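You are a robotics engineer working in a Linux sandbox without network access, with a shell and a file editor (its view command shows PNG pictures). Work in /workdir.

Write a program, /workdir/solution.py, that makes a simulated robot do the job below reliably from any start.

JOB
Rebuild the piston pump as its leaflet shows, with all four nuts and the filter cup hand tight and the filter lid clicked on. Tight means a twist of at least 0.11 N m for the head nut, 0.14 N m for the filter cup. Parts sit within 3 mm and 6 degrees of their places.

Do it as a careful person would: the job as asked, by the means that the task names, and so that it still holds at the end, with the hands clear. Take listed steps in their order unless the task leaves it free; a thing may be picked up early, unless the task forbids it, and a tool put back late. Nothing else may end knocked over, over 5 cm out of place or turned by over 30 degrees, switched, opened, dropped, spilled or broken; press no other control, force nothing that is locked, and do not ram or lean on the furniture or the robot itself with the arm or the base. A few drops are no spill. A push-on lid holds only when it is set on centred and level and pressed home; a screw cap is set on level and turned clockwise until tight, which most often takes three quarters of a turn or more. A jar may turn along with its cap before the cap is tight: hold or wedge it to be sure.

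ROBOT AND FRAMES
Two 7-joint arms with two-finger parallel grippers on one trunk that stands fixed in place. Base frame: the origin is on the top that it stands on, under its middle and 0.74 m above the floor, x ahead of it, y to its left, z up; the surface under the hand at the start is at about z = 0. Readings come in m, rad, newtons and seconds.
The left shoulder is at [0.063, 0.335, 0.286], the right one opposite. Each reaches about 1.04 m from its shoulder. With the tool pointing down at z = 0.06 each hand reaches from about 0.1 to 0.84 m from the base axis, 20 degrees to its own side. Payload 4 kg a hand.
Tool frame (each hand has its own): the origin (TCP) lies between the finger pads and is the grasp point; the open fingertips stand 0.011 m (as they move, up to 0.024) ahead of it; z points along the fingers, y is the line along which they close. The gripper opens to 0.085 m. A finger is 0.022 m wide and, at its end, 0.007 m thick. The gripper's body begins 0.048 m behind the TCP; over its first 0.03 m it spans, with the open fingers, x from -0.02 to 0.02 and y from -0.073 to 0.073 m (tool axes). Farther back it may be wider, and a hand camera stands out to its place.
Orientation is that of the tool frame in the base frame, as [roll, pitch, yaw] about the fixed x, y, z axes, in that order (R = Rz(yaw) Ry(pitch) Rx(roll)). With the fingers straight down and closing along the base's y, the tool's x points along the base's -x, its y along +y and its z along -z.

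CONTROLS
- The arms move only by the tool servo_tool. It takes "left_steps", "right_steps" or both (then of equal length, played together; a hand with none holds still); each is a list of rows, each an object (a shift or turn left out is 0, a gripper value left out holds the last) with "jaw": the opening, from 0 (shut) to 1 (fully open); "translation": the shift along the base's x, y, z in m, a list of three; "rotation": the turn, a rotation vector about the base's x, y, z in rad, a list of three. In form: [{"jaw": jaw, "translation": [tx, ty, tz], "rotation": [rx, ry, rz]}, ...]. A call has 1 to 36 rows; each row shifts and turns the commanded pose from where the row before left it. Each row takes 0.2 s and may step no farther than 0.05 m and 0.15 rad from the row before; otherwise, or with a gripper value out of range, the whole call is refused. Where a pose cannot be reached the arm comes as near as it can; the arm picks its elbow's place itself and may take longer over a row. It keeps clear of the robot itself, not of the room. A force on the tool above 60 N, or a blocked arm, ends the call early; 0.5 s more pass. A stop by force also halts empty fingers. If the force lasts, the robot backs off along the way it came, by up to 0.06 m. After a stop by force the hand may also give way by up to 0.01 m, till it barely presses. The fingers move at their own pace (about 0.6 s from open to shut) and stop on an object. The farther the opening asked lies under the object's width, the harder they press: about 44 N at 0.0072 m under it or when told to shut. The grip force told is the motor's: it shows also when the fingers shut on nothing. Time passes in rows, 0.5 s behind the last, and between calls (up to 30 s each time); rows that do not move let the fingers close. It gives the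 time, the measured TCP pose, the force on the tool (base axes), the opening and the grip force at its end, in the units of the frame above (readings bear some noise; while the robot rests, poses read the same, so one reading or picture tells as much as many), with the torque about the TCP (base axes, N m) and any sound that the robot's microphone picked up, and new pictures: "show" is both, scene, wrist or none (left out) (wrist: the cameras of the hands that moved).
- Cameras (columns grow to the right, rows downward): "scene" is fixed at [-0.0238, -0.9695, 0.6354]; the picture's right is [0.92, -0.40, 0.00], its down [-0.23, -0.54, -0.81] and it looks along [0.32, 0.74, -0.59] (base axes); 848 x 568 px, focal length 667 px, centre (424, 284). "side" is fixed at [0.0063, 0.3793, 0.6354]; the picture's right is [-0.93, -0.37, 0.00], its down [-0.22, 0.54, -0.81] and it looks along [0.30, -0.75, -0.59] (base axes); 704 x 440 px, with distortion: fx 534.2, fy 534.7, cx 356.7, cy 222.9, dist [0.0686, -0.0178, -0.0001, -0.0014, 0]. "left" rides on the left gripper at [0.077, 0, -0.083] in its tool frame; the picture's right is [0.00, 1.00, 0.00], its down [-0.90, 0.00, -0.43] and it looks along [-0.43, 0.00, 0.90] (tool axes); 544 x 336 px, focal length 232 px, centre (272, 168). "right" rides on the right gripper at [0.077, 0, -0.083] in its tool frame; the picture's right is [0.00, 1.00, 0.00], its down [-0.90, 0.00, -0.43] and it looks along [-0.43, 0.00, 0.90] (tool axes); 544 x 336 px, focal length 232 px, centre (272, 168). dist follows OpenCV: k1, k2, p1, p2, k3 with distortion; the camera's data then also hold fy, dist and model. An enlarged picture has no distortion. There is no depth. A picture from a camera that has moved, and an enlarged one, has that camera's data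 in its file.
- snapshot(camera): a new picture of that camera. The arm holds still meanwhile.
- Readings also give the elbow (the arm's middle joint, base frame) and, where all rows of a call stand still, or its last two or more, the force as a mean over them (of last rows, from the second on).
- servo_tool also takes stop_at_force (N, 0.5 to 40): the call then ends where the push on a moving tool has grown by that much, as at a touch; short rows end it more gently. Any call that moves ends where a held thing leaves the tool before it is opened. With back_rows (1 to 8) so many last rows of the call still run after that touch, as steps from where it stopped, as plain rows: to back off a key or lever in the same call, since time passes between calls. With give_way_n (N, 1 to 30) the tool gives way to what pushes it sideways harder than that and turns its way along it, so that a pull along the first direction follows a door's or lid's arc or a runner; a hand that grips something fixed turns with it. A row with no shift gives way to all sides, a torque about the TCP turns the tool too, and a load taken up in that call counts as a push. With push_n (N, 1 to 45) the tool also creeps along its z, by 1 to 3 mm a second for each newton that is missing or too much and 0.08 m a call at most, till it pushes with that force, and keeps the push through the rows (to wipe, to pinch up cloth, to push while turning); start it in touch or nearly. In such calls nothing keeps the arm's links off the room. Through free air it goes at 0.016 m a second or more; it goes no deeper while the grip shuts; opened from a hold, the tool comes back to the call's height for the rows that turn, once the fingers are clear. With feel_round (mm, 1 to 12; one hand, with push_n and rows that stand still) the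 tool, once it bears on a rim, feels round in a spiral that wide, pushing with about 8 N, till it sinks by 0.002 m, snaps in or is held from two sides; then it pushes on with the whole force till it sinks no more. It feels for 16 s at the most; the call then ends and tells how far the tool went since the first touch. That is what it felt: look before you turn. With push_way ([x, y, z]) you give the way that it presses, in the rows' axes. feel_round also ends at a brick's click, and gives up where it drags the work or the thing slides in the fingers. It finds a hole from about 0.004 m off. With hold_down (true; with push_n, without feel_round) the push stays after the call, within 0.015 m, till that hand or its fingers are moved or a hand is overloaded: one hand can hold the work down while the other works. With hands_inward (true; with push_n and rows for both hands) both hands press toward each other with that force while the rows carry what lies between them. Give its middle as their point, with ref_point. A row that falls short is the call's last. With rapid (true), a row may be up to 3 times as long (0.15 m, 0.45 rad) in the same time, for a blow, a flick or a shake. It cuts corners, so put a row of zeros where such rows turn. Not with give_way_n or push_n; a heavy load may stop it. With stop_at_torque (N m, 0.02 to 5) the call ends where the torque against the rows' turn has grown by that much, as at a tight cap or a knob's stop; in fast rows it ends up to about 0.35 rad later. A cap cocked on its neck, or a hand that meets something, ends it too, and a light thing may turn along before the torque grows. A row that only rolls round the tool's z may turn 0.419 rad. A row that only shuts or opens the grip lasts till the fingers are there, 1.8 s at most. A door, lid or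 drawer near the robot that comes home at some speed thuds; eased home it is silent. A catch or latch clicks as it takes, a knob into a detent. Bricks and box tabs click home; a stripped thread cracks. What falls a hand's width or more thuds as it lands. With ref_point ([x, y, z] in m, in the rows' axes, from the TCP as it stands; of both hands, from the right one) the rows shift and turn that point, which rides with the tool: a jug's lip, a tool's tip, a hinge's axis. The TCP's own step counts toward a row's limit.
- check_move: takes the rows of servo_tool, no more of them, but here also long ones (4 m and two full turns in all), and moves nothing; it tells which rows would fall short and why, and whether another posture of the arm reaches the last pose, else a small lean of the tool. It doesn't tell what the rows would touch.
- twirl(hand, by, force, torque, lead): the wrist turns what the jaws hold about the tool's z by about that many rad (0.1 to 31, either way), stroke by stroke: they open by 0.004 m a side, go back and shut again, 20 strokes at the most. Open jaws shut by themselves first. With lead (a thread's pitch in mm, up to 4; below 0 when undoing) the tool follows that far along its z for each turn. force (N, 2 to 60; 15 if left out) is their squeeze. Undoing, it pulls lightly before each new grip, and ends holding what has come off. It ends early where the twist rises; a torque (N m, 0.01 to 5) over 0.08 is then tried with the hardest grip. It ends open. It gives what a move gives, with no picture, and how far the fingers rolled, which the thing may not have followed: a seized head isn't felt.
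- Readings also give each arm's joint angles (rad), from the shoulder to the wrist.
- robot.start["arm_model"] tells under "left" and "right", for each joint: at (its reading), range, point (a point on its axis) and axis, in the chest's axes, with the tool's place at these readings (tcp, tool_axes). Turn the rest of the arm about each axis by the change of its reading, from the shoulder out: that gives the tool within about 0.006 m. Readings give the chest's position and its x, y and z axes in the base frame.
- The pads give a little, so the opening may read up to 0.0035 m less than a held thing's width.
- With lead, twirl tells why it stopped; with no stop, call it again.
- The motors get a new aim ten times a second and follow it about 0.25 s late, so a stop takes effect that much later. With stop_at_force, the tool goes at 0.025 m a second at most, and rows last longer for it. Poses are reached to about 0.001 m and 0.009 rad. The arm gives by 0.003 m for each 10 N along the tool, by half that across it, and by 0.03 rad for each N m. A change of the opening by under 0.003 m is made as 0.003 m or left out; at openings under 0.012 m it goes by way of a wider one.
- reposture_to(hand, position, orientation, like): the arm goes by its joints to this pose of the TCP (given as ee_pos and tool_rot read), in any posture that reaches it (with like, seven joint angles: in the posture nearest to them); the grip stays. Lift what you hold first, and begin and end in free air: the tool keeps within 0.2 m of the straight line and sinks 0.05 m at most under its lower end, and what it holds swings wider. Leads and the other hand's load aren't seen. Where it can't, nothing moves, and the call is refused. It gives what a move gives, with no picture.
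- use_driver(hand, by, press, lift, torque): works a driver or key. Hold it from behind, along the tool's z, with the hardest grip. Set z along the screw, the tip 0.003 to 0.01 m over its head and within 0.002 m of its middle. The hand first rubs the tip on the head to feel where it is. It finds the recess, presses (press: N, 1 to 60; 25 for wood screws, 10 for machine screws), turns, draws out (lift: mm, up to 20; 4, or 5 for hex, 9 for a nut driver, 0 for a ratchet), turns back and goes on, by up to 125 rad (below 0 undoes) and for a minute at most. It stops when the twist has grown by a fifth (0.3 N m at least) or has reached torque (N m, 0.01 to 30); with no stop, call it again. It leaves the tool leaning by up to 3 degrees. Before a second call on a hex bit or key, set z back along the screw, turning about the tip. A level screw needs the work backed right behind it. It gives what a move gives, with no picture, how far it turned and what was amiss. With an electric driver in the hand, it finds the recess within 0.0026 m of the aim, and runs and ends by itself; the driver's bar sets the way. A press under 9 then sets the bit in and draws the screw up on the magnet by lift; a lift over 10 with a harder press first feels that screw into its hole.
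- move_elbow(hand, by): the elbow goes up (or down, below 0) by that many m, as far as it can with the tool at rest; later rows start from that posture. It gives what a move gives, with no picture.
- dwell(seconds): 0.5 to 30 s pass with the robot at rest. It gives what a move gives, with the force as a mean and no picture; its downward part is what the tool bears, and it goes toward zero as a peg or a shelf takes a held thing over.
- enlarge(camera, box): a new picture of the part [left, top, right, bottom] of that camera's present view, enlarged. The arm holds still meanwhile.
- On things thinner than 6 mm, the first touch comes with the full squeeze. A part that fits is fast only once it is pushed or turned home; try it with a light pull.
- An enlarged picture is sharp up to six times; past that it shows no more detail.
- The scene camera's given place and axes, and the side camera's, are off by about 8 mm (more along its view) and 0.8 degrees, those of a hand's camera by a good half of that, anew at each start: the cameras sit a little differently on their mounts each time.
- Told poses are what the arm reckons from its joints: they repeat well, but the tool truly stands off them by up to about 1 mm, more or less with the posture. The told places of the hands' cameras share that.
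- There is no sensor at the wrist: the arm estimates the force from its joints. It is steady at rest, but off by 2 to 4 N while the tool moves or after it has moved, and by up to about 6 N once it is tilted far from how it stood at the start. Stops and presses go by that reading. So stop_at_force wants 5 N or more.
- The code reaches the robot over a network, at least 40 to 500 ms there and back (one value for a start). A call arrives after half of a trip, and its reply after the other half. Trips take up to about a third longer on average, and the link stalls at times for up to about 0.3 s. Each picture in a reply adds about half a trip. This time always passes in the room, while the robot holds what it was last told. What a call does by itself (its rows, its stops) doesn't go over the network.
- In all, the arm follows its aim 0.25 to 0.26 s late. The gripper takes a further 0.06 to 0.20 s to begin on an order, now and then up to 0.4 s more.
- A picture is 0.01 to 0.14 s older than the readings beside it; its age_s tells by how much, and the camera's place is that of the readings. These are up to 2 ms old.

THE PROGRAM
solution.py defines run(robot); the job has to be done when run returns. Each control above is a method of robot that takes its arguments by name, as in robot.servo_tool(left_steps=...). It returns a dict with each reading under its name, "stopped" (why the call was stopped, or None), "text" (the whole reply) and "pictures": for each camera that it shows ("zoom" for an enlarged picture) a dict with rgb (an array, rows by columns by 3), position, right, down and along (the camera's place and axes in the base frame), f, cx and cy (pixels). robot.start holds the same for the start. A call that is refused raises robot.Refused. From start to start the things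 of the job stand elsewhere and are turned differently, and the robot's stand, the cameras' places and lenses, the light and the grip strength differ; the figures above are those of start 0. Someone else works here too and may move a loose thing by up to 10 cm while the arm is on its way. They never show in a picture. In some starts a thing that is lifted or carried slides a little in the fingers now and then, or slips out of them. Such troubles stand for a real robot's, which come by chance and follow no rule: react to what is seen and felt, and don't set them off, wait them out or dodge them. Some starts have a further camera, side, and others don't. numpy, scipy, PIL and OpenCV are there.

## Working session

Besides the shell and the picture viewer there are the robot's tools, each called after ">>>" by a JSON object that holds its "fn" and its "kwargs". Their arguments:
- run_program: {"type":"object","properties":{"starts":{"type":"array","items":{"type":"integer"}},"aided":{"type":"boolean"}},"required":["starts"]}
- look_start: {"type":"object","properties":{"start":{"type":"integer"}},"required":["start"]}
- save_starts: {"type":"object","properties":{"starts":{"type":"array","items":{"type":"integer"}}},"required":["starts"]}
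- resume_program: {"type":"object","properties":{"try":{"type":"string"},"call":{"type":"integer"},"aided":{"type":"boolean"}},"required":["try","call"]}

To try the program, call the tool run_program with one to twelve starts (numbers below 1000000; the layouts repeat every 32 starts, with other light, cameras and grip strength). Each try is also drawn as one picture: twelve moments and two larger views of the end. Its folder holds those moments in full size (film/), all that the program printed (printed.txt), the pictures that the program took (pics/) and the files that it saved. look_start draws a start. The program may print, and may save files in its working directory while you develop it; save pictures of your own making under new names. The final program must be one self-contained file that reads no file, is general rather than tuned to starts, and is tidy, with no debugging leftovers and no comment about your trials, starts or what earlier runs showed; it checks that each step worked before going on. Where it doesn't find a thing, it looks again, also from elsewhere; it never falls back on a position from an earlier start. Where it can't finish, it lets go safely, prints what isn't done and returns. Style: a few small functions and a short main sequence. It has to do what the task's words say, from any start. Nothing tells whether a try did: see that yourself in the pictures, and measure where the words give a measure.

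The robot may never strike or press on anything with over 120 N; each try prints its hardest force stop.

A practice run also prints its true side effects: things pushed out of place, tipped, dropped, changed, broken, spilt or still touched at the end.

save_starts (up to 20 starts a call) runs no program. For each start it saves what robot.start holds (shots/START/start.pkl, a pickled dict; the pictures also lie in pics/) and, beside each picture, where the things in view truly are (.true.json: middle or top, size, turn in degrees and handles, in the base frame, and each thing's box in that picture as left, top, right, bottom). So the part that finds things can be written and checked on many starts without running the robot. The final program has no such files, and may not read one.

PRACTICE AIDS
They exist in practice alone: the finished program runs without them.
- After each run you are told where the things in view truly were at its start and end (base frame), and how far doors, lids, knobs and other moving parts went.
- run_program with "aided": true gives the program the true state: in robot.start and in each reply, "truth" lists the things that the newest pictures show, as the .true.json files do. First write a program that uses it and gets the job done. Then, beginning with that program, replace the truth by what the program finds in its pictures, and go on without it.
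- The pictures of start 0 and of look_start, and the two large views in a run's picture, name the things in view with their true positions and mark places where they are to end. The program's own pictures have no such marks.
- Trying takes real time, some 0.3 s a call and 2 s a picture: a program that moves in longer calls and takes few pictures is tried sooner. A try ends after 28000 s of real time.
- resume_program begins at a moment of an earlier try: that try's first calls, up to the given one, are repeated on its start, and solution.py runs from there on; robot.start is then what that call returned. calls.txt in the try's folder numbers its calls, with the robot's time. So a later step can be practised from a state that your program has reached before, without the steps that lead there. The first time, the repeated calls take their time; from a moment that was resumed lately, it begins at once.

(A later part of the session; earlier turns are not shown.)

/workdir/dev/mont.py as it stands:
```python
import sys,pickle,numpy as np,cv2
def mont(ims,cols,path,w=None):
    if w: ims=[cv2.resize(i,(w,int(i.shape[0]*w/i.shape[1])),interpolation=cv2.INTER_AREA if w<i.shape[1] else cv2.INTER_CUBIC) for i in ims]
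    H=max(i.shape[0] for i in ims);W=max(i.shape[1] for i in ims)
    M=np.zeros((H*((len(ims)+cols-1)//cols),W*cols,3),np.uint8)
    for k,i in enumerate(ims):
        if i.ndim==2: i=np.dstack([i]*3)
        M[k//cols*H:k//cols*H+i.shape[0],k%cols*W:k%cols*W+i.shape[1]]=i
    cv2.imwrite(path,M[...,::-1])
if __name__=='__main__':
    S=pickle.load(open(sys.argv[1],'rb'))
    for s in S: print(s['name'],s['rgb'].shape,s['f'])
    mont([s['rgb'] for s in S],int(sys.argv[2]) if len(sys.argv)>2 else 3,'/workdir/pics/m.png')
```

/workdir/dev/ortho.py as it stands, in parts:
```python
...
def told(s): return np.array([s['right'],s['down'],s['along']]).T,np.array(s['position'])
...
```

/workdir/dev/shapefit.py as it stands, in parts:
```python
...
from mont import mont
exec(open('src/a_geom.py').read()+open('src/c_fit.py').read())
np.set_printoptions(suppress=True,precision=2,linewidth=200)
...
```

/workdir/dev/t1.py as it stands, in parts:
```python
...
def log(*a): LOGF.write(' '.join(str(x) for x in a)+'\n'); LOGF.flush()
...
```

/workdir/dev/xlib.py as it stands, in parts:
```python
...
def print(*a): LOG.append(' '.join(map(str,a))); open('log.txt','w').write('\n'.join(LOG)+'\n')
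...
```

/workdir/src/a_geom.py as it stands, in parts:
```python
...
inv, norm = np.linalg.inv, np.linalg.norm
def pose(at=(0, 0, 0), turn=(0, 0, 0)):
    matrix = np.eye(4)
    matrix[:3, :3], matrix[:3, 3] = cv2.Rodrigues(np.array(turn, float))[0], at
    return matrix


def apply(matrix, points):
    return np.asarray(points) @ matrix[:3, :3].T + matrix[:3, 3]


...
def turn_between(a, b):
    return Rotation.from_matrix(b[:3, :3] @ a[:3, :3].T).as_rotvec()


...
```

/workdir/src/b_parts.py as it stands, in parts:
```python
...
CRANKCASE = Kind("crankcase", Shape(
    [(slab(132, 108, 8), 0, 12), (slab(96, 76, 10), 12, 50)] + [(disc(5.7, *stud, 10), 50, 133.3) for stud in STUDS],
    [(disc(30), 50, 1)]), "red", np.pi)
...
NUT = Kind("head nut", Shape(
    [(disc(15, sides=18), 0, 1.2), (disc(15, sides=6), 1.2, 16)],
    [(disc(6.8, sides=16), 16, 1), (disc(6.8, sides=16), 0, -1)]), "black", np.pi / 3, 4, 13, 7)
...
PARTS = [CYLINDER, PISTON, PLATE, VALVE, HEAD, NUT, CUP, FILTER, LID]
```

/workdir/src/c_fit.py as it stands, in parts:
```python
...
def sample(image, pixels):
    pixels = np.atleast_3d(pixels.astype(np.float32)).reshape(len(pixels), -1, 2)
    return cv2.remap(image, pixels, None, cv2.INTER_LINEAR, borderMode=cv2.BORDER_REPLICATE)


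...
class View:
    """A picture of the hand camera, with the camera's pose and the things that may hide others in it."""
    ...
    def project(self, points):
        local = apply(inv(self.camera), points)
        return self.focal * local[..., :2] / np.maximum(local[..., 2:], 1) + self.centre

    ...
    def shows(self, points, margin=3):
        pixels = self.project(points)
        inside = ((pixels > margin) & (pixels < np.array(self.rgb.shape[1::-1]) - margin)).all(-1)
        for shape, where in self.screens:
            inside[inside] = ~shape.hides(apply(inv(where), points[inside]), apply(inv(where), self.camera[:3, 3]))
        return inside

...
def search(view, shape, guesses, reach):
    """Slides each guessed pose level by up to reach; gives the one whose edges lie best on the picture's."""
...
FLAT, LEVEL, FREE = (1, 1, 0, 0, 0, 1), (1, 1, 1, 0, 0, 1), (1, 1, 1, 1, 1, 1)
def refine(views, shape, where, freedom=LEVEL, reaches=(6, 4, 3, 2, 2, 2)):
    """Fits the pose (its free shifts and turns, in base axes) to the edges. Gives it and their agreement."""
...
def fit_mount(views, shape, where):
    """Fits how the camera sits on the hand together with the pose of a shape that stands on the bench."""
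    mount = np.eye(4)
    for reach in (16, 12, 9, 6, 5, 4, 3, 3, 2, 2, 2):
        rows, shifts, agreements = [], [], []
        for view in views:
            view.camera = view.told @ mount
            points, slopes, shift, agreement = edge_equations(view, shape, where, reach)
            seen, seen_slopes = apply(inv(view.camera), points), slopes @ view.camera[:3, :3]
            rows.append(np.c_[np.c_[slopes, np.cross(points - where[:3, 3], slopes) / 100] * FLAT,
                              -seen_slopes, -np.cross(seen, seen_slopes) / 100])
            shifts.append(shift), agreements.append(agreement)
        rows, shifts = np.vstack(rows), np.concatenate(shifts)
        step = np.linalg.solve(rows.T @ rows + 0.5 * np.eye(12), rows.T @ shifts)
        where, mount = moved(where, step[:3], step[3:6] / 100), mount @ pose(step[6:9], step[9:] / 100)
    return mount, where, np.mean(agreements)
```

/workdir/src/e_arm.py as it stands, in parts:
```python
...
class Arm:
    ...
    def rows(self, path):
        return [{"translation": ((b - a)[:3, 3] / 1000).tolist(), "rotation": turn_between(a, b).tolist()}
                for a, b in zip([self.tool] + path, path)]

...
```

>>> {"fn": "run_program", "kwargs": {"starts": [46,59,53,58,52,32,41,37], "aided": true}}

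```text
start 46: the program ran to its end; ended at 42 s after 28 calls; force stops 0; side effects: none; picture: runs/022_start46/film.png
truly, at the start (base frame, m): finned cylinder middle [0.145, 0.028, 0.022], turned 28.0 degrees; piston middle [0.225, 0.226, 0.033], turned -104.0 degrees; valve plate middle [0.338, 0.084, 0.016], turned -113.0 degrees; disc valve middle [0.33, -0.15, 0.008], turned -63.0 degrees; disc valve middle [0.186, -0.131, 0.008], turned 113.0 degrees; cylinder head middle [0.248, 0.132, 0.018], turned 94.0 degrees; pleated filter middle [0.424, -0.209, 0.013], turned -94.0 degrees; head nut middle [0.44, -0.267, 0.008], turned -109.0 degrees; head nut middle [0.395, -0.305, 0.008], turned -97.0 degrees; head nut middle [0.279, -0.292, 0.007], turned 88.0 degrees; head nut middle [0.408, -0.095, 0.008], turned -7.0 degrees; filter cup middle [-0.013, -0.243, 0.015], turned -105.0 degrees; filter lid middle [0.327, -0.321, 0.009], turned -54.0 degrees; pump leaflet middle [0.554, 0.048, 0.133], turned -92.0 degrees; short plate rest middle [0.338, 0.084, 0.006], turned -113.0 degrees; pump crankcase middle [0.288, -0.055, 0.067], turned -90.0 degrees
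truly, at the end (base frame, m): finned cylinder middle [0.145, 0.028, 0.022], turned 28.0 degrees; piston middle [0.225, 0.226, 0.033], turned -104.0 degrees; valve plate middle [0.338, 0.084, 0.016], turned -113.0 degrees; disc valve middle [0.33, -0.15, 0.008], turned -63.0 degrees; disc valve middle [0.186, -0.131, 0.008], turned 113.0 degrees; cylinder head middle [0.248, 0.132, 0.018], turned 94.0 degrees; pleated filter middle [0.424, -0.209, 0.013], turned -94.0 degrees; head nut middle [0.44, -0.267, 0.008], turned -109.0 degrees; head nut middle [0.395, -0.305, 0.008], turned -97.0 degrees; head nut middle [0.279, -0.292, 0.007], turned 88.0 degrees; head nut middle [0.408, -0.095, 0.008], turned -7.0 degrees; filter cup middle [-0.013, -0.243, 0.015], turned -105.0 degrees; filter lid middle [0.327, -0.321, 0.009], turned -54.0 degrees; pump crankcase middle [0.288, -0.055, 0.067], turned -90.0 degrees; short plate rest middle [0.338, 0.084, 0.006], turned -113.0 degrees; pegged nut block middle [0.206, -0.24, 0.009], turned -89.0 degrees

start 59: the program ran to its end; ended at 45 s after 28 calls; force stops 0; side effects: none; picture: runs/022_start59/film.png
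truly, at the start (base frame, m): finned cylinder middle [0.142, 0.092, 0.022], turned 157.0 degrees; piston middle [0.192, 0.24, 0.033], turned 72.0 degrees; valve plate middle [0.373, 0.083, 0.016], turned -75.0 degrees; disc valve middle [0.136, 0.0, 0.008], turned 160.0 degrees; disc valve middle [0.141, -0.059, 0.008], turned -47.0 degrees; cylinder head middle [0.267, 0.092, 0.018], turned 125.0 degrees; pleated filter middle [0.405, -0.32, 0.013], turned -87.0 degrees; head nut middle [0.026, -0.189, 0.008], turned -49.0 degrees; head nut middle [0.182, -0.008, 0.008], turned -78.0 degrees; head nut middle [0.39, 0.008, 0.008], turned -143.0 degrees; head nut middle [0.243, -0.388, 0.008], turned -55.0 degrees; filter cup middle [0.4, -0.183, 0.015], turned 117.0 degrees; filter lid middle [0.481, -0.364, 0.009], turned 179.0 degrees; pump leaflet middle [0.561, -0.076, 0.133], turned -89.0 degrees; short plate rest middle [0.373, 0.083, 0.006], turned -75.0 degrees; piston block middle [0.345, 0.207, 0.016], turned -90.0 degrees
truly, at the end (base frame, m): finned cylinder middle [0.142, 0.092, 0.022], turned 157.0 degrees; piston middle [0.192, 0.24, 0.033], turned 72.0 degrees; valve plate middle [0.373, 0.083, 0.016], turned -75.0 degrees; disc valve middle [0.136, 0.0, 0.008], turned 160.0 degrees; disc valve middle [0.141, -0.059, 0.008], turned -47.0 degrees; cylinder head middle [0.267, 0.092, 0.018], turned 125.0 degrees; pleated filter middle [0.405, -0.32, 0.013], turned -87.0 degrees; head nut middle [0.026, -0.189, 0.008], turned -49.0 degrees; head nut middle [0.182, -0.008, 0.008], turned -78.0 degrees; head nut middle [0.39, 0.008, 0.008], turned -143.0 degrees; head nut middle [0.243, -0.388, 0.008], turned -55.0 degrees; filter cup middle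 [0.4, -0.183, 0.015], turned 117.0 degrees; filter lid middle [0.481, -0.364, 0.009], turned 179.0 degrees; pump crankcase middle [0.288, -0.055, 0.067], turned -90.0 degrees; short plate rest middle [0.373, 0.083, 0.006], turned -75.0 degrees; pump leaflet middle [0.561, -0.076, 0.133], turned -89.0 degrees

start 53: the program ran to its end; ended at 46 s after 28 calls; force stops 0; side effects: none; picture: runs/022_start53/film.png
truly, at the start (base frame, m): finned cylinder middle [0.191, 0.008, 0.022], turned -86.0 degrees; piston middle [0.49, 0.181, 0.033], turned -1.0 degrees; valve plate middle [0.431, 0.041, 0.016], turned -119.0 degrees; disc valve middle [0.404, -0.434, 0.008], turned 158.0 degrees; disc valve middle [0.46, -0.212, 0.008], turned 49.0 degrees; cylinder head middle [0.27, 0.096, 0.018], turned 96.0 degrees; pleated filter middle [0.216, -0.109, 0.013], turned 79.0 degrees; head nut middle [0.453, -0.426, 0.008], turned 60.0 degrees; head nut middle [0.326, -0.24, 0.008], turned -90.0 degrees; head nut middle [0.486, -0.437, 0.008], turned -91.0 degrees; head nut middle [0.486, -0.145, 0.008], turned -64.0 degrees; filter cup middle [0.386, -0.261, 0.015], turned -97.0 degrees; filter lid middle [0.015, -0.222, 0.009], turned -18.0 degrees; pump leaflet middle [0.614, -0.105, 0.133], turned -90.0 degrees; pump crankcase middle [0.338, -0.105, 0.067], turned -90.0 degrees; short plate rest middle [0.431, 0.041, 0.006], turned -119.0 degrees
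truly, at the end (base frame, m): finned cylinder middle [0.191, 0.008, 0.022], turned -86.0 degrees; piston middle [0.49, 0.181, 0.033], turned -1.0 degrees; valve plate middle [0.431, 0.041, 0.016], turned -119.0 degrees; disc valve middle [0.404, -0.434, 0.008], turned 158.0 degrees; disc valve middle [0.46, -0.212, 0.008], turned 49.0 degrees; cylinder head middle [0.27, 0.096, 0.018], turned 96.0 degrees; pleated filter middle [0.216, -0.109, 0.013], turned 79.0 degrees; head nut middle [0.453, -0.426, 0.008], turned 60.0 degrees; head nut middle [0.326, -0.24, 0.008], turned -90.0 degrees; head nut middle [0.486, -0.437, 0.008], turned -91.0 degrees; head nut middle [0.486, -0.145, 0.008], turned -64.0 degrees; filter cup middle [0.386, -0.261, 0.015], turned -97.0 degrees; filter lid middle [0.015, -0.222, 0.009], turned -18.0 degrees; pump crankcase middle [0.338, -0.105, 0.067], turned -90.0 degrees; short plate rest middle [0.431, 0.041, 0.006], turned -119.0 degrees; pegged nut block middle [0.255, -0.295, 0.009], turned -90.0 degrees

start 58: the program ran to its end; ended at 48 s after 28 calls; force stops 0; side effects: none; picture: runs/022_start58/film.png
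truly, at the start (base frame, m): finned cylinder middle [0.15, -0.207, 0.022], turned 43.0 degrees; piston middle [0.411, -0.286, 0.033], turned 119.0 degrees; valve plate middle [0.29, -0.231, 0.016], turned -54.0 degrees; disc valve middle [0.343, -0.526, 0.008], turned -66.0 degrees; disc valve middle [0.409, -0.633, 0.008], turned -159.0 degrees; cylinder head middle [0.112, -0.425, 0.018], turned 178.0 degrees; pleated filter middle [0.107, -0.632, 0.013], turned -127.0 degrees; head nut middle [0.456, -0.385, 0.008], turned 47.0 degrees; head nut middle [0.216, -0.365, 0.008], turned 45.0 degrees; head nut middle [0.365, -0.739, 0.008], turned 0.0 degrees; head nut middle [0.195, -0.439, 0.008], turned -96.0 degrees; filter cup middle [0.428, -0.573, 0.015], turned -176.0 degrees; filter lid middle [0.561, -0.693, 0.009], turned 2.0 degrees; pump leaflet middle [0.608, -0.412, 0.133], turned -90.0 degrees; pump crankcase middle [0.338, -0.405, 0.067], turned -90.0 degrees; pegged nut block middle [0.255, -0.595, 0.009], turned -90.0 degrees
truly, at the end (base frame, m): finned cylinder middle [0.15, -0.207, 0.022], turned 43.0 degrees; piston middle [0.411, -0.286, 0.033], turned 119.0 degrees; valve plate middle [0.29, -0.231, 0.016], turned -54.0 degrees; disc valve middle [0.343, -0.526, 0.008], turned -66.0 degrees; disc valve middle [0.409, -0.633, 0.008], turned -159.0 degrees; cylinder head middle [0.112, -0.425, 0.018], turned 178.0 degrees; pleated filter middle [0.107, -0.632, 0.013], turned -127.0 degrees; head nut middle [0.456, -0.385, 0.008], turned 47.0 degrees; head nut middle [0.216, -0.365, 0.008], turned 45.0 degrees; head nut middle [0.365, -0.739, 0.008], turned 0.0 degrees; head nut middle [0.195, -0.439, 0.008], turned -96.0 degrees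; filter cup middle [0.428, -0.573, 0.015], turned -176.0 degrees; filter lid middle [0.561, -0.693, 0.009], turned 2.0 degrees; pump crankcase middle [0.338, -0.405, 0.067], turned -90.0 degrees; short plate rest middle [0.29, -0.231, 0.006], turned -54.0 degrees; pegged nut block middle [0.255, -0.595, 0.009], turned -90.0 degrees

start 52: the program ran to its end; ended at 44 s after 28 calls; force stops 0; side effects: none; picture: runs/022_start52/film.png
truly, at the start (base frame, m): finned cylinder middle [0.185, -0.444, 0.022], turned 147.0 degrees; piston middle [0.477, -0.105, 0.033], turned 139.0 degrees; valve plate middle [0.353, -0.235, 0.016], turned -94.0 degrees; disc valve middle [0.441, -0.338, 0.008], turned 163.0 degrees; disc valve middle [0.457, -0.372, 0.008], turned -121.0 degrees; cylinder head middle [0.255, -0.193, 0.018], turned 114.0 degrees; pleated filter middle [0.085, -0.601, 0.013], turned 66.0 degrees; head nut middle [0.26, -0.633, 0.019], turned 139.0 degrees; head nut middle [0.356, -0.552, 0.008], turned 112.0 degrees; head nut middle [0.145, -0.66, 0.008], turned 146.0 degrees; head nut middle [0.135, -0.54, 0.008], turned -162.0 degrees; filter cup middle [0.454, -0.551, 0.015], turned -168.0 degrees; filter lid middle [0.457, -0.696, 0.009], turned -93.0 degrees; pressure plate middle [0.405, 0.038, 0.024], turned -104.0 degrees; piston block middle [0.395, -0.143, 0.016], turned -90.0 degrees; spring bolt middle [0.298, -0.046, 0.018], turned -90.0 degrees
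truly, at the end (base frame, m): finned cylinder middle [0.185, -0.444, 0.022], turned 147.0 degrees; piston middle [0.477, -0.105, 0.033], turned 139.0 degrees; valve plate middle [0.353, -0.235, 0.016], turned -94.0 degrees; disc valve middle [0.441, -0.338, 0.008], turned 163.0 degrees; disc valve middle [0.457, -0.372, 0.008], turned -121.0 degrees; cylinder head middle [0.255, -0.193, 0.018], turned 114.0 degrees; pleated filter middle [0.085, -0.601, 0.013], turned 66.0 degrees; head nut middle [0.26, -0.633, 0.019], turned 139.0 degrees; head nut middle [0.356, -0.552, 0.008], turned 112.0 degrees; head nut middle [0.145, -0.66, 0.008], turned 146.0 degrees; head nut middle [0.135, -0.54, 0.008], turned -162.0 degrees; filter cup middle [0.454, -0.551, 0.015], turned -168.0 degrees; filter lid middle [0.457, -0.696, 0.009], turned -93.0 degrees; pump crankcase middle [0.338, -0.405, 0.067], turned -90.0 degrees; short plate rest middle [0.353, -0.235, 0.006], turned -94.0 degrees; pump leaflet middle [0.613, -0.388, 0.133], turned -90.0 degrees
truly, parts that move: light switch rocker turns from -7 (shut) to 7 (open) degrees: 7 at the start, 7 to 7 on the way, 7 at the end

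start 32: the program ran to its end; ended at 45 s after 28 calls; force stops 0; side effects: none; picture: runs/022_start32/film.png
truly, at the start (base frame, m): finned cylinder middle [0.248, -0.178, 0.022], turned 32.0 degrees; piston middle [0.143, -0.059, 0.033], turned -31.0 degrees; valve plate middle [0.384, -0.165, 0.016], turned -79.0 degrees; disc valve middle [0.443, -0.265, 0.008], turned 175.0 degrees; disc valve middle [0.487, -0.322, 0.008], turned 81.0 degrees; cylinder head middle [0.284, -0.035, 0.018], turned -168.0 degrees; pleated filter middle [0.439, -0.505, 0.013], turned 38.0 degrees; head nut middle [0.178, -0.248, 0.008], turned -178.0 degrees; head nut middle [0.493, -0.364, 0.008], turned 130.0 degrees; head nut middle [0.337, -0.593, 0.019], turned 52.0 degrees; head nut middle [0.335, -0.403, 0.008], turned -46.0 degrees; filter cup middle [0.193, -0.359, 0.015], turned -153.0 degrees; filter lid middle [0.142, -0.544, 0.009], turned 13.0 degrees; light switch rocker middle [0.736, -0.5, 0.453], turned to 7.0 degrees (shut -7.0, open 7.0); piston block middle [0.395, -0.043, 0.016], turned -90.0 degrees; pegged nut block middle [0.325, -0.523, 0.009], turned -92.0 degrees
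truly, at the end (base frame, m): finned cylinder middle [0.248, -0.178, 0.022], turned 32.0 degrees; piston middle [0.143, -0.059, 0.033], turned -31.0 degrees; valve plate middle [0.384, -0.165, 0.016], turned -79.0 degrees; disc valve middle [0.443, -0.265, 0.008], turned 175.0 degrees; disc valve middle [0.487, -0.322, 0.008], turned 81.0 degrees; cylinder head middle [0.284, -0.035, 0.018], turned -168.0 degrees; pleated filter middle [0.439, -0.505, 0.013], turned 38.0 degrees; head nut middle [0.178, -0.248, 0.008], turned -178.0 degrees; head nut middle [0.493, -0.364, 0.008], turned 130.0 degrees; head nut middle [0.337, -0.593, 0.019], turned 52.0 degrees; head nut middle [0.335, -0.403, 0.008], turned -46.0 degrees; filter cup middle [0.193, -0.359, 0.015], turned -153.0 degrees; filter lid middle [0.142, -0.544, 0.009], turned 13.0 degrees; pump crankcase middle [0.338, -0.305, 0.067], turned -90.0 degrees; short plate rest middle [0.384, -0.165, 0.006], turned -79.0 degrees; pump leaflet middle [0.614, -0.305, 0.133], turned -90.0 degrees
truly, parts that move: light switch rocker turns from -7 (shut) to 7 (open) degrees: 7 at the start, 7 to 7 on the way, 7 at the end

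start 41: the program ran to its end; ended at 50 s after 28 calls; force stops 0; side effects: none; picture: runs/022_start41/film.png
truly, at the start (base frame, m): finned cylinder middle [0.171, -0.041, 0.022], turned 148.0 degrees; piston middle [0.251, 0.086, 0.033], turned 170.0 degrees; valve plate middle [0.434, 0.008, 0.016], turned -64.0 degrees; disc valve middle [0.32, -0.464, 0.008], turned -80.0 degrees; disc valve middle [0.314, -0.008, 0.008], turned 17.0 degrees; cylinder head middle [0.189, -0.177, 0.018], turned 123.0 degrees; pleated filter middle [0.446, -0.29, 0.013], turned 54.0 degrees; head nut middle [0.213, -0.256, 0.008], turned -100.0 degrees; head nut middle [0.327, -0.345, 0.008], turned -158.0 degrees; head nut middle [0.267, -0.455, 0.019], turned -120.0 degrees; head nut middle [0.149, -0.418, 0.008], turned -128.0 degrees; filter cup middle [0.47, -0.409, 0.015], turned 15.0 degrees; filter lid middle [0.388, -0.432, 0.009], turned -76.0 degrees; pump leaflet middle [0.601, -0.122, 0.133], turned -88.0 degrees; short plate rest middle [0.434, 0.008, 0.006], turned -64.0 degrees; piston block middle [0.395, 0.107, 0.016], turned -90.0 degrees
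truly, at the end (base frame, m): finned cylinder middle [0.171, -0.041, 0.022], turned 148.0 degrees; piston middle [0.251, 0.086, 0.033], turned 170.0 degrees; valve plate middle [0.434, 0.008, 0.016], turned -64.0 degrees; disc valve middle [0.32, -0.464, 0.008], turned -80.0 degrees; disc valve middle [0.314, -0.008, 0.008], turned 17.0 degrees; cylinder head middle [0.189, -0.177, 0.018], turned 123.0 degrees; pleated filter middle [0.446, -0.29, 0.013], turned 54.0 degrees; head nut middle [0.213, -0.256, 0.008], turned -100.0 degrees; head nut middle [0.327, -0.345, 0.008], turned -158.0 degrees; head nut middle [0.267, -0.455, 0.019], turned -120.0 degrees; head nut middle [0.149, -0.418, 0.008], turned -128.0 degrees; filter cup middle [0.47, -0.409, 0.015], turned 15.0 degrees; filter lid middle [0.388, -0.432, 0.009], turned -76.0 degrees; pump crankcase middle [0.338, -0.155, 0.067], turned -90.0 degrees; short plate rest middle [0.434, 0.008, 0.006], turned -64.0 degrees; pump leaflet middle [0.601, -0.122, 0.133], turned -88.0 degrees
truly, parts that move: light switch rocker turns from -7 (shut) to 7 (open) degrees: 7 at the start, 7 to 7 on the way, 7 at the end

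start 37: the program ran to its end; ended at 46 s after 28 calls; force stops 0; side effects: none; picture: runs/022_start37/film.png
truly, at the start (base frame, m): finned cylinder middle [0.45, -0.346, 0.022], turned 68.0 degrees; piston middle [0.227, -0.152, 0.033], turned -34.0 degrees; valve plate middle [0.372, -0.033, 0.016], turned -90.0 degrees; disc valve middle [0.367, -0.314, 0.008], turned -128.0 degrees; disc valve middle [0.222, -0.087, 0.008], turned -47.0 degrees; cylinder head middle [0.159, 0.0, 0.018], turned -50.0 degrees; pleated filter middle [0.491, -0.487, 0.013], turned 132.0 degrees; head nut middle [0.339, -0.445, 0.008], turned 41.0 degrees; head nut middle [0.314, -0.538, 0.008], turned -159.0 degrees; head nut middle [0.307, -0.076, 0.008], turned 128.0 degrees; head nut middle [0.247, -0.265, 0.008], turned 139.0 degrees; filter cup middle [0.155, -0.148, 0.015], turned -13.0 degrees; filter lid middle [0.395, -0.502, 0.009], turned -90.0 degrees; pump leaflet middle [0.614, -0.205, 0.133], turned -90.0 degrees; short plate rest middle [0.372, -0.033, 0.006], turned -90.0 degrees; piston block middle [0.395, 0.057, 0.016], turned -90.0 degrees
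truly, at the end (base frame, m): finned cylinder middle [0.45, -0.346, 0.022], turned 68.0 degrees; piston middle [0.227, -0.152, 0.033], turned -34.0 degrees; valve plate middle [0.372, -0.033, 0.016], turned -90.0 degrees; disc valve middle [0.367, -0.314, 0.008], turned -128.0 degrees; disc valve middle [0.222, -0.087, 0.008], turned -47.0 degrees; cylinder head middle [0.159, 0.0, 0.018], turned -50.0 degrees; pleated filter middle [0.491, -0.487, 0.013], turned 132.0 degrees; head nut middle [0.339, -0.445, 0.008], turned 41.0 degrees; head nut middle [0.314, -0.538, 0.008], turned -159.0 degrees; head nut middle [0.307, -0.076, 0.008], turned 128.0 degrees; head nut middle [0.247, -0.265, 0.008], turned 139.0 degrees; filter cup middle [0.155, -0.148, 0.015], turned -13.0 degrees; filter lid middle [0.395, -0.502, 0.009], turned -90.0 degrees; pump crankcase middle [0.338, -0.205, 0.067], turned -90.0 degrees; short plate rest middle [0.372, -0.033, 0.006], turned -90.0 degrees; pegged nut block middle [0.255, -0.395, 0.009], turned -90.0 degrees
truly, parts that move: light switch rocker turns from -7 (shut) to 7 (open) degrees: 7 at the start, 7 to 7 on the way, 7 at the end
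```

```bash
cd /workdir; cat runs/022_start46/log.txt | cut -c1-200; grep -l -E "reach|short" runs/022*/log.txt; python - <<'E'
import sys,glob; sys.path.insert(0,'dev')
from mont import *
S=pickle.load(open('runs/022_start46/shots.pkl','rb'))['shots']
mont([s['rgb'] for s in S[:12]],3,'pics/m.png')
E
```

```text
survey [  34.4 -629.1  399.8] [-0.918, -0.068, 0.688, 1.613, 0.049, 1.581, -0.056] [] 11.0
survey [ 271.  -543.2  400. ] [-0.513, -0.045, 0.272, 1.604, 0.007, 1.58, -0.002] [] 13.3
survey [ 394.6 -613.2  399.8] [-0.496, 0.182, 0.267, 1.374, -0.056, 1.44, 0.056] [] 15.5
survey [ 498.3 -370.7  400. ] [-0.112, 0.12, -0.021, 1.463, 0.007, 1.312, -0.007] [] 18.3
survey [ 360.4 -302.2  399.1] [-0.024, -0.028, -0.108, 1.592, -0.003, 1.578, 0.012] [] 20.5
survey [ 447.4 -122.1  400.5] [0.223, 0.133, -0.314, 1.454, 0.052, 1.314, -0.047] [] 22.4
survey [368.6  36.  400.3] [0.431, 0.098, -0.489, 1.567, 0.077, 1.04, -0.063] [] 24.3
survey [183.9 133.6 400.5] [0.784, 0.232, -0.681, 1.395, 0.187, 1.264, -0.148] [] 26.3
survey [232.6 -85.2 400. ] [0.442, -0.031, -0.48, 1.588, -0.019, 1.574, 0.037] [] 28.4
survey [ 11.5 -63.9 398.8] [0.775, -0.127, -0.824, 1.637, -0.086, 1.597, 0.161] [] 30.3
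mount [279.2 -54.4 250.6] [0.429, 0.213, -0.562, 1.848, 0.127, 1.117, 1.85] [] 33.5
mount [279.5 -54.8 190.9] [0.667, 0.267, -0.281, 1.974, 0.093, 0.913, -0.093] [] 37.6
mount [280.1 -55.  250.4] [0.852, 0.175, -0.049, 1.861, 0.012, 1.112, -2.012] [] 41.6
```

View /workdir/pics/m.png

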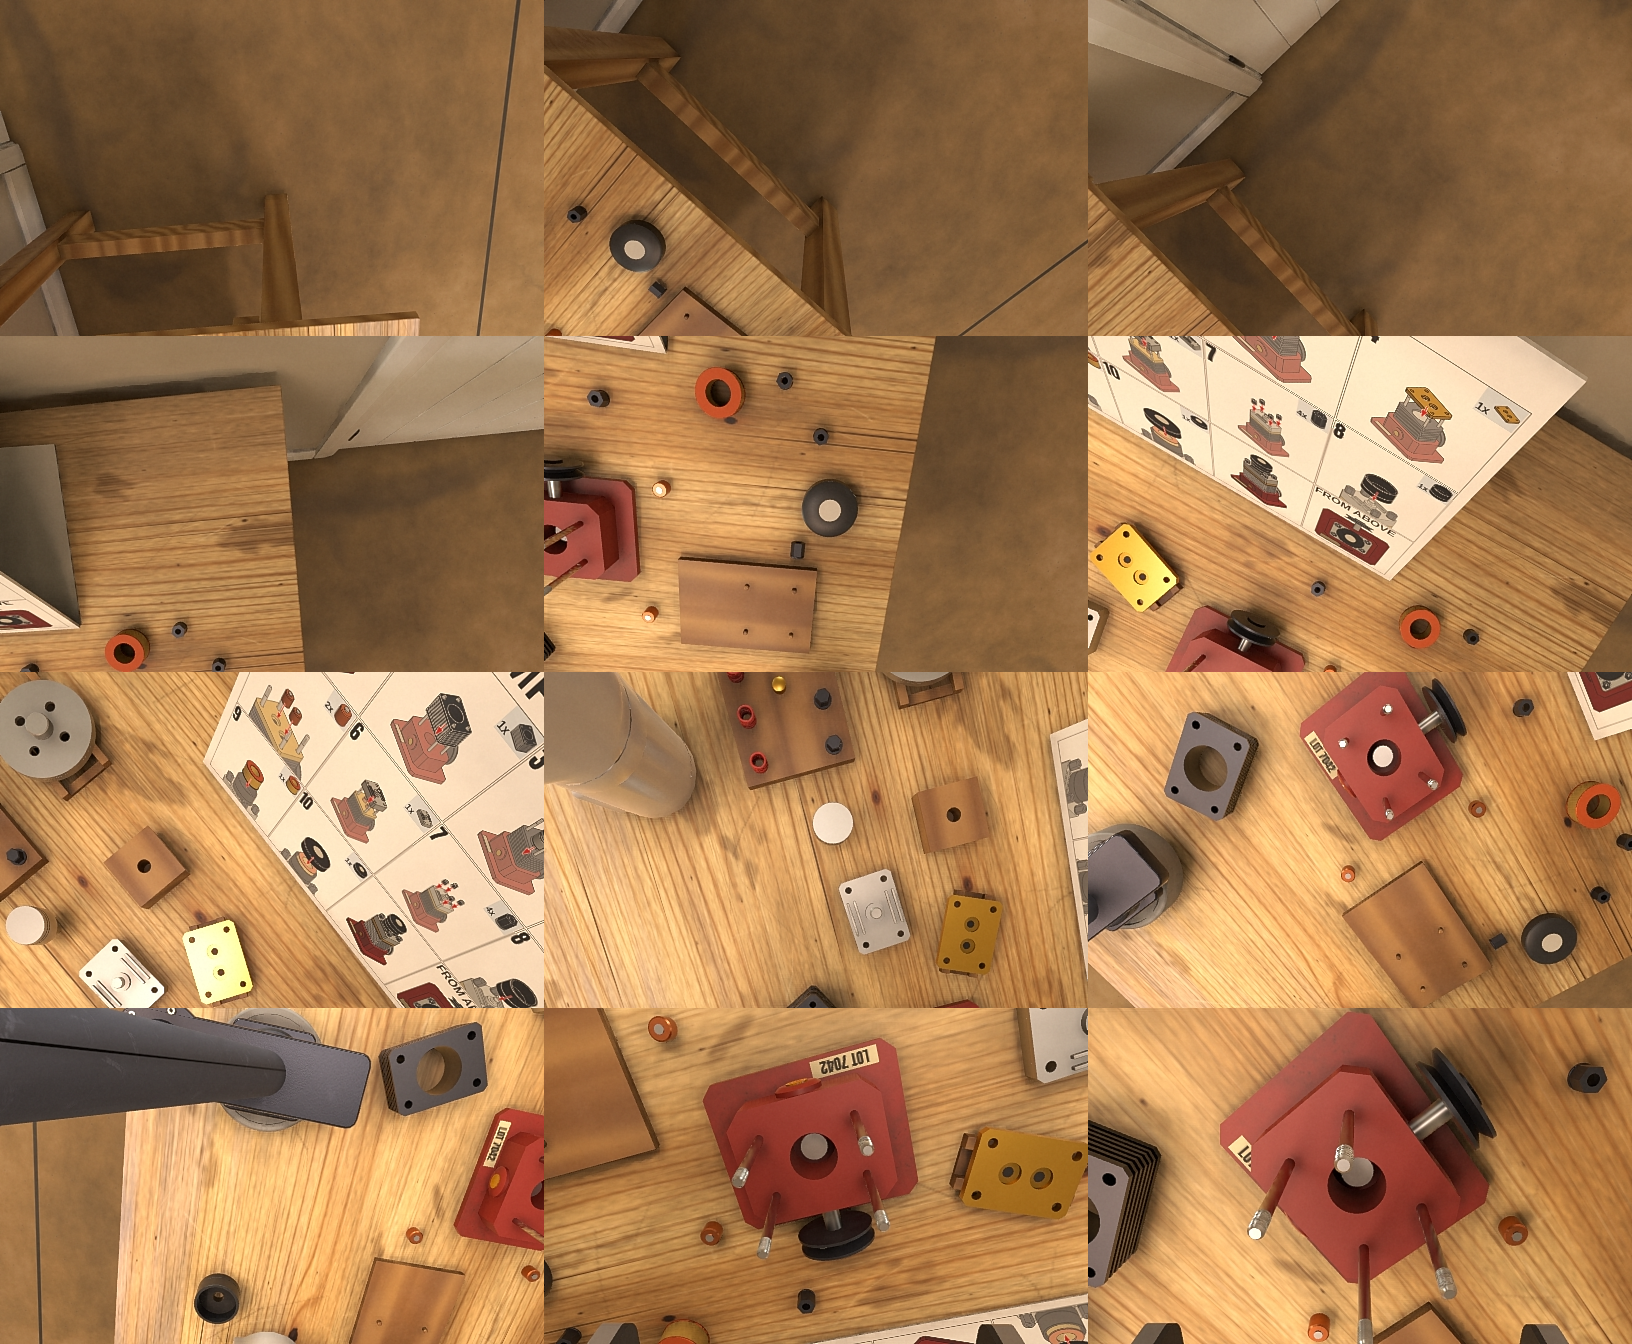

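```bash
cd /workdir; cat > dev/lib.py <<'E'
import sys,glob,pickle,time
sys.path.insert(0,'/workdir/dev')
from mont import mont
for f in sorted(glob.glob('/workdir/src/[a-e]_*.py')): exec(compile(open(f).read(),f,'exec'))
np.set_printoptions(suppress=True,precision=2,linewidth=200)
RUNS=sorted(glob.glob('/workdir/runs/022_*/shots.pkl'))+sorted(glob.glob('/workdir/runs/*/survey.pkl'))
def load(f,calibrate=True):
    D=pickle.load(open(f,'rb')); S=D['shots']; T={}
    for s in S:
        for t in s.get('truth',[]):
            if 'centre' in t: T[(t['name'],round(t['centre'][0],2),round(t['centre'][1],2))]=t
    T=list(T.values()); V=[View(s,np.eye(4)) for s in S]
    t=[t for t in T if t['name']=='pump crankcase'][0]
    pump=pose((t['centre'][0]*1e3-8,t['centre'][1]*1e3,0),(0,0,-np.pi/2))
    if not calibrate: return V,T,pump
    mount,p,sc=fit_mount(V[10:13],CRANKCASE.shape,pump)
    for v in V: v.camera=v.told@mount
    return V,T,p,mount,sc,pump
def true_pose(t): return pose(np.r_[t['centre'][:2],t['foot_top_z'][0]]*1e3,(0,0,np.radians(t['yaw'])))
KINDS={k.name:k for k in PARTS}
E
cat > dev/c1.py <<'E'
from lib import *
from collections import defaultdict
C=defaultdict(list);E=defaultdict(list)
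for f in RUNS:
    V,T,p,mount,sc,p0=load(f); errs=[]
    for v in V[:10]:
        lg=np.log(cv2.GaussianBlur(v.rgb,None,0.7)+10)
        wood=np.median(lg.reshape(-1,3),0)
        for t in T:
            k=KINDS.get(t['name'])
            if not k or t['tilt']>5: continue
            w=true_pose(t)
            if not v.shows(apply(w,np.vstack(k.shape.corners))).all(): continue
            w2,s=refine([v],k.shape,search(v,k.shape,[w],5),FLAT,(3,2,2)); errs.append((w2-w)[:2,3]); E[k.name].append(s)
            o,_,top=k.shape.solids[1 if k is NUT else 0]
            px=sample(lg,v.project(apply(w2,np.c_[o*0.8,np.full(len(o),top)])))[:,0]-wood
            m=np.median(px,0); C[k.name].append((m.mean(),m[0]-m[1],m[1]-m[2]))
    print(f[14:25],mount[:3,3],turn_between(np.eye(4),mount)*1e3,(p-p0)[:3,3],'%.2f'%sc,'err',np.median(errs,0),np.percentile(norm(errs,axis=1),90).round(1))
for n in C:
    c=np.array(C[n]); print('%-16s'%n,len(c),*[np.percentile(c[:,i],[2,15,50,85,98]) for i in range(3)],'edge',np.percentile(E[n],[2,15,50,85]))
E
cd dev; python c1.py
```

```text
022_start32 [5.81 2.61 3.35] [  1.38 -45.06  84.15] [ 0.67 -0.26  0.  ] 0.70 err [ 0.92 -0.09] 8.8
022_start37 [ 4.58 -1.53  2.89] [  0.37 -17.17  42.08] [ 0.77 -0.81  0.  ] 0.67 err [1.66 0.09] 8.8
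022_start41 [2.07 4.31 2.09] [ 5.18 -0.79 -2.75] [ 1.39 -1.14  0.  ] 0.69 err [ 1.46 -1.68] 3.0
022_start46 [ 1.81  1.36 -1.58] [ 4.66  1.12 -5.85] [ 0.44 -0.85  0.  ] 0.70 err [ 0.36 -1.12] 2.1
022_start52 [ 1.04  3.01 -4.02] [-2.89 -7.09 10.87] [-0.51  0.91  0.  ] 0.65 err [-0.59  1.13] 3.6
022_start53 [ 3.57  0.99 -2.46] [ -4.01   2.47 -10.05] [-0.86  0.17  0.  ] 0.63 err [-2.26 -0.51] 5.8
022_start58 [-0.34  2.3   2.73] [-0.91 -4.69  5.05] [0.24 1.51 0.  ] 0.68 err [0.22 2.41] 4.4
022_start59 [-1.    1.22 -1.63] [  7.84  11.77 -28.93] [1.66 1.08 0.  ] 0.60 err [ 1.65 -1.05] 7.9
filter lid       15 [-0.88 -0.81 -0.57 -0.35 -0.17] [-0.26 -0.23 -0.21 -0.17 -0.17] [-0.35 -0.34 -0.31 -0.28 -0.17] edge [0.38 0.78 0.84 0.88]
pleated filter   20 [-0.61 -0.45 -0.25 -0.11  0.03] [0.14 0.35 0.49 0.53 0.57] [0.07 0.08 0.14 0.19 0.33] edge [0.22 0.35 0.87 0.88]
head nut         80 [-0.87 -0.72 -0.36 -0.04  0.21] [-0.18 -0.13 -0.09 -0.04  0.01] [-0.34 -0.28 -0.24 -0.14  0.05] edge [0.25 0.43 0.72 0.77]
filter cup       16 [-1.66 -1.51 -1.19 -0.7  -0.58] [-0.24 -0.21 -0.19 -0.16 -0.1 ] [-0.35 -0.34 -0.33 -0.3  -0.23] edge [0.18 0.42 0.63 0.66]
disc valve       48 [-0.69 -0.5  -0.18  0.23  0.45] [-0.01  0.06  0.22  0.27  0.33] [-0.07  0.01  0.12  0.19  0.33] edge [0.28 0.41 0.78 0.87]
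finned cylinder  13 [-1.48 -1.42 -1.13 -0.73 -0.22] [-0.24 -0.22 -0.13 -0.09 -0.08] [-0.4  -0.4  -0.21 -0.16 -0.09] edge [0.19 0.61 0.81 0.88]
valve plate      17 [-0.88 -0.85 -0.44 -0.14  0.27] [-0.07 -0.    0.05  0.12  0.16] [0.12 0.22 0.35 0.46 0.59] edge [0.26 0.39 0.75 0.82]
piston           12 [0.12 0.16 0.4  0.5  0.61] [-0.28 -0.22 -0.19 -0.15 -0.15] [-0.35 -0.33 -0.31 -0.25 -0.22] edge [0.25 0.44 0.71 0.79]
cylinder head    11 [-0.58 -0.53 -0.4  -0.3  -0.27] [-0.17 -0.14 -0.12 -0.09 -0.06] [-0.22 -0.22 -0.19 -0.17 -0.15] edge [0.58 0.6  0.67 0.73]
```

```bash
cd /workdir; python - <<'E'
s=open('src/c_fit.py').read()
s=s.replace("""        step = np.linalg.solve(rows.T @ rows + 0.5 * np.eye(12), rows.T @ shifts)
        where, mount""","""        off = np.r_[np.zeros(6), mount[:3, 3], 100 * turn_between(np.eye(4), mount)]
        step = np.linalg.solve(rows.T @ rows + np.diag(stiffness), rows.T @ shifts - stiffness * off)
        where, mount""").replace("""    mount = np.eye(4)
    for reach in (16""","""    mount, stiffness = np.eye(4), np.repeat([0.5, 0.5, 0.5, 8], 3)
    for reach in (16""")
open('src/c_fit.py','w').write(s)
s=open('dev/lib.py').read()
s=s.replace("fit_mount(V[10:13],","fit_mount([v for v in V if v.shows(pump[None,:3,3])[0]],")
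open('dev/lib.py','w').write(s)
E
cd dev; python c1.py
```

```text
022_start32 [-0.91  2.33  2.9 ] [ 0.62 -5.96  2.16] [ 0.67 -0.18  0.  ] 0.70 err [ 0.7  -0.17] 0.9
022_start37 [ 1.16 -1.64  2.77] [0.4  2.05 0.61] [ 0.78 -0.76  0.  ] 0.66 err [ 0.43 -0.71] 1.3
022_start41 [2.55 4.25 2.09] [ 4.95 -3.27  1.2 ] [ 1.41 -1.15  0.  ] 0.66 err [ 1.46 -1.5 ] 2.6
022_start46 [ 1.94  1.57 -1.8 ] [ 5.19  0.25 -3.3 ] [ 0.42 -0.88  0.  ] 0.68 err [ 0.44 -1.17] 2.2
022_start52 [ 0.04  3.2  -3.46] [-1.66 -1.62  0.58] [-0.48  0.91  0.  ] 0.64 err [-0.31  1.04] 1.8
022_start53 [ 5.59  2.61 -2.27] [ 1.15 -7.46  6.13] [-0.9   0.15  0.  ] 0.68 err [-0.91  0.12] 1.5
022_start58 [-1.73  2.16  2.71] [-1.43  2.46 -5.56] [0.25 1.58 0.  ] 0.68 err [0.28 1.62] 2.0
022_start59 [ 1.12  0.38 -2.6 ] [ 3.96 -0.62  0.41] [1.69 1.12 0.  ] 0.60 err [1.56 0.36] 2.5
filter lid       15 [-0.88 -0.81 -0.56 -0.35 -0.17] [-0.26 -0.23 -0.21 -0.18 -0.17] [-0.36 -0.35 -0.31 -0.28 -0.17] edge [0.78 0.8  0.85 0.89]
head nut         82 [-0.9  -0.72 -0.42 -0.1  -0.01] [-0.17 -0.13 -0.1  -0.05 -0.01] [-0.33 -0.28 -0.24 -0.17 -0.07] edge [0.59 0.68 0.73 0.77]
filter cup       16 [-1.74 -1.61 -1.22 -0.86 -0.71] [-0.25 -0.22 -0.19 -0.15 -0.1 ] [-0.36 -0.34 -0.33 -0.31 -0.24] edge [0.53 0.57 0.64 0.67]
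disc valve       47 [-0.71 -0.59 -0.14  0.18  0.44] [-0.01  0.13  0.23  0.28  0.33] [-0.04  0.07  0.13  0.19  0.33] edge [0.54 0.67 0.82 0.87]
pleated filter   20 [-0.55 -0.44 -0.24 -0.02  0.03] [0.42 0.46 0.5  0.54 0.57] [0.07 0.08 0.14 0.19 0.33] edge [0.8  0.83 0.87 0.89]
finned cylinder  13 [-1.42 -1.37 -1.25 -1.04 -0.85] [-0.24 -0.22 -0.14 -0.1  -0.09] [-0.4  -0.39 -0.27 -0.19 -0.14] edge [0.74 0.77 0.84 0.88]
valve plate      16 [-0.88 -0.86 -0.51 -0.29 -0.14] [-0.07  0.01  0.06  0.11  0.15] [0.11 0.24 0.35 0.44 0.49] edge [0.65 0.73 0.79 0.83]
piston           12 [0.12 0.16 0.4  0.5  0.61] [-0.28 -0.22 -0.19 -0.15 -0.15] [-0.35 -0.33 -0.31 -0.25 -0.22] edge [0.64 0.67 0.71 0.8 ]
cylinder head    11 [-0.58 -0.52 -0.4  -0.28 -0.25] [-0.17 -0.15 -0.12 -0.09 -0.06] [-0.23 -0.22 -0.19 -0.17 -0.16] edge [0.6  0.62 0.7  0.74]
```

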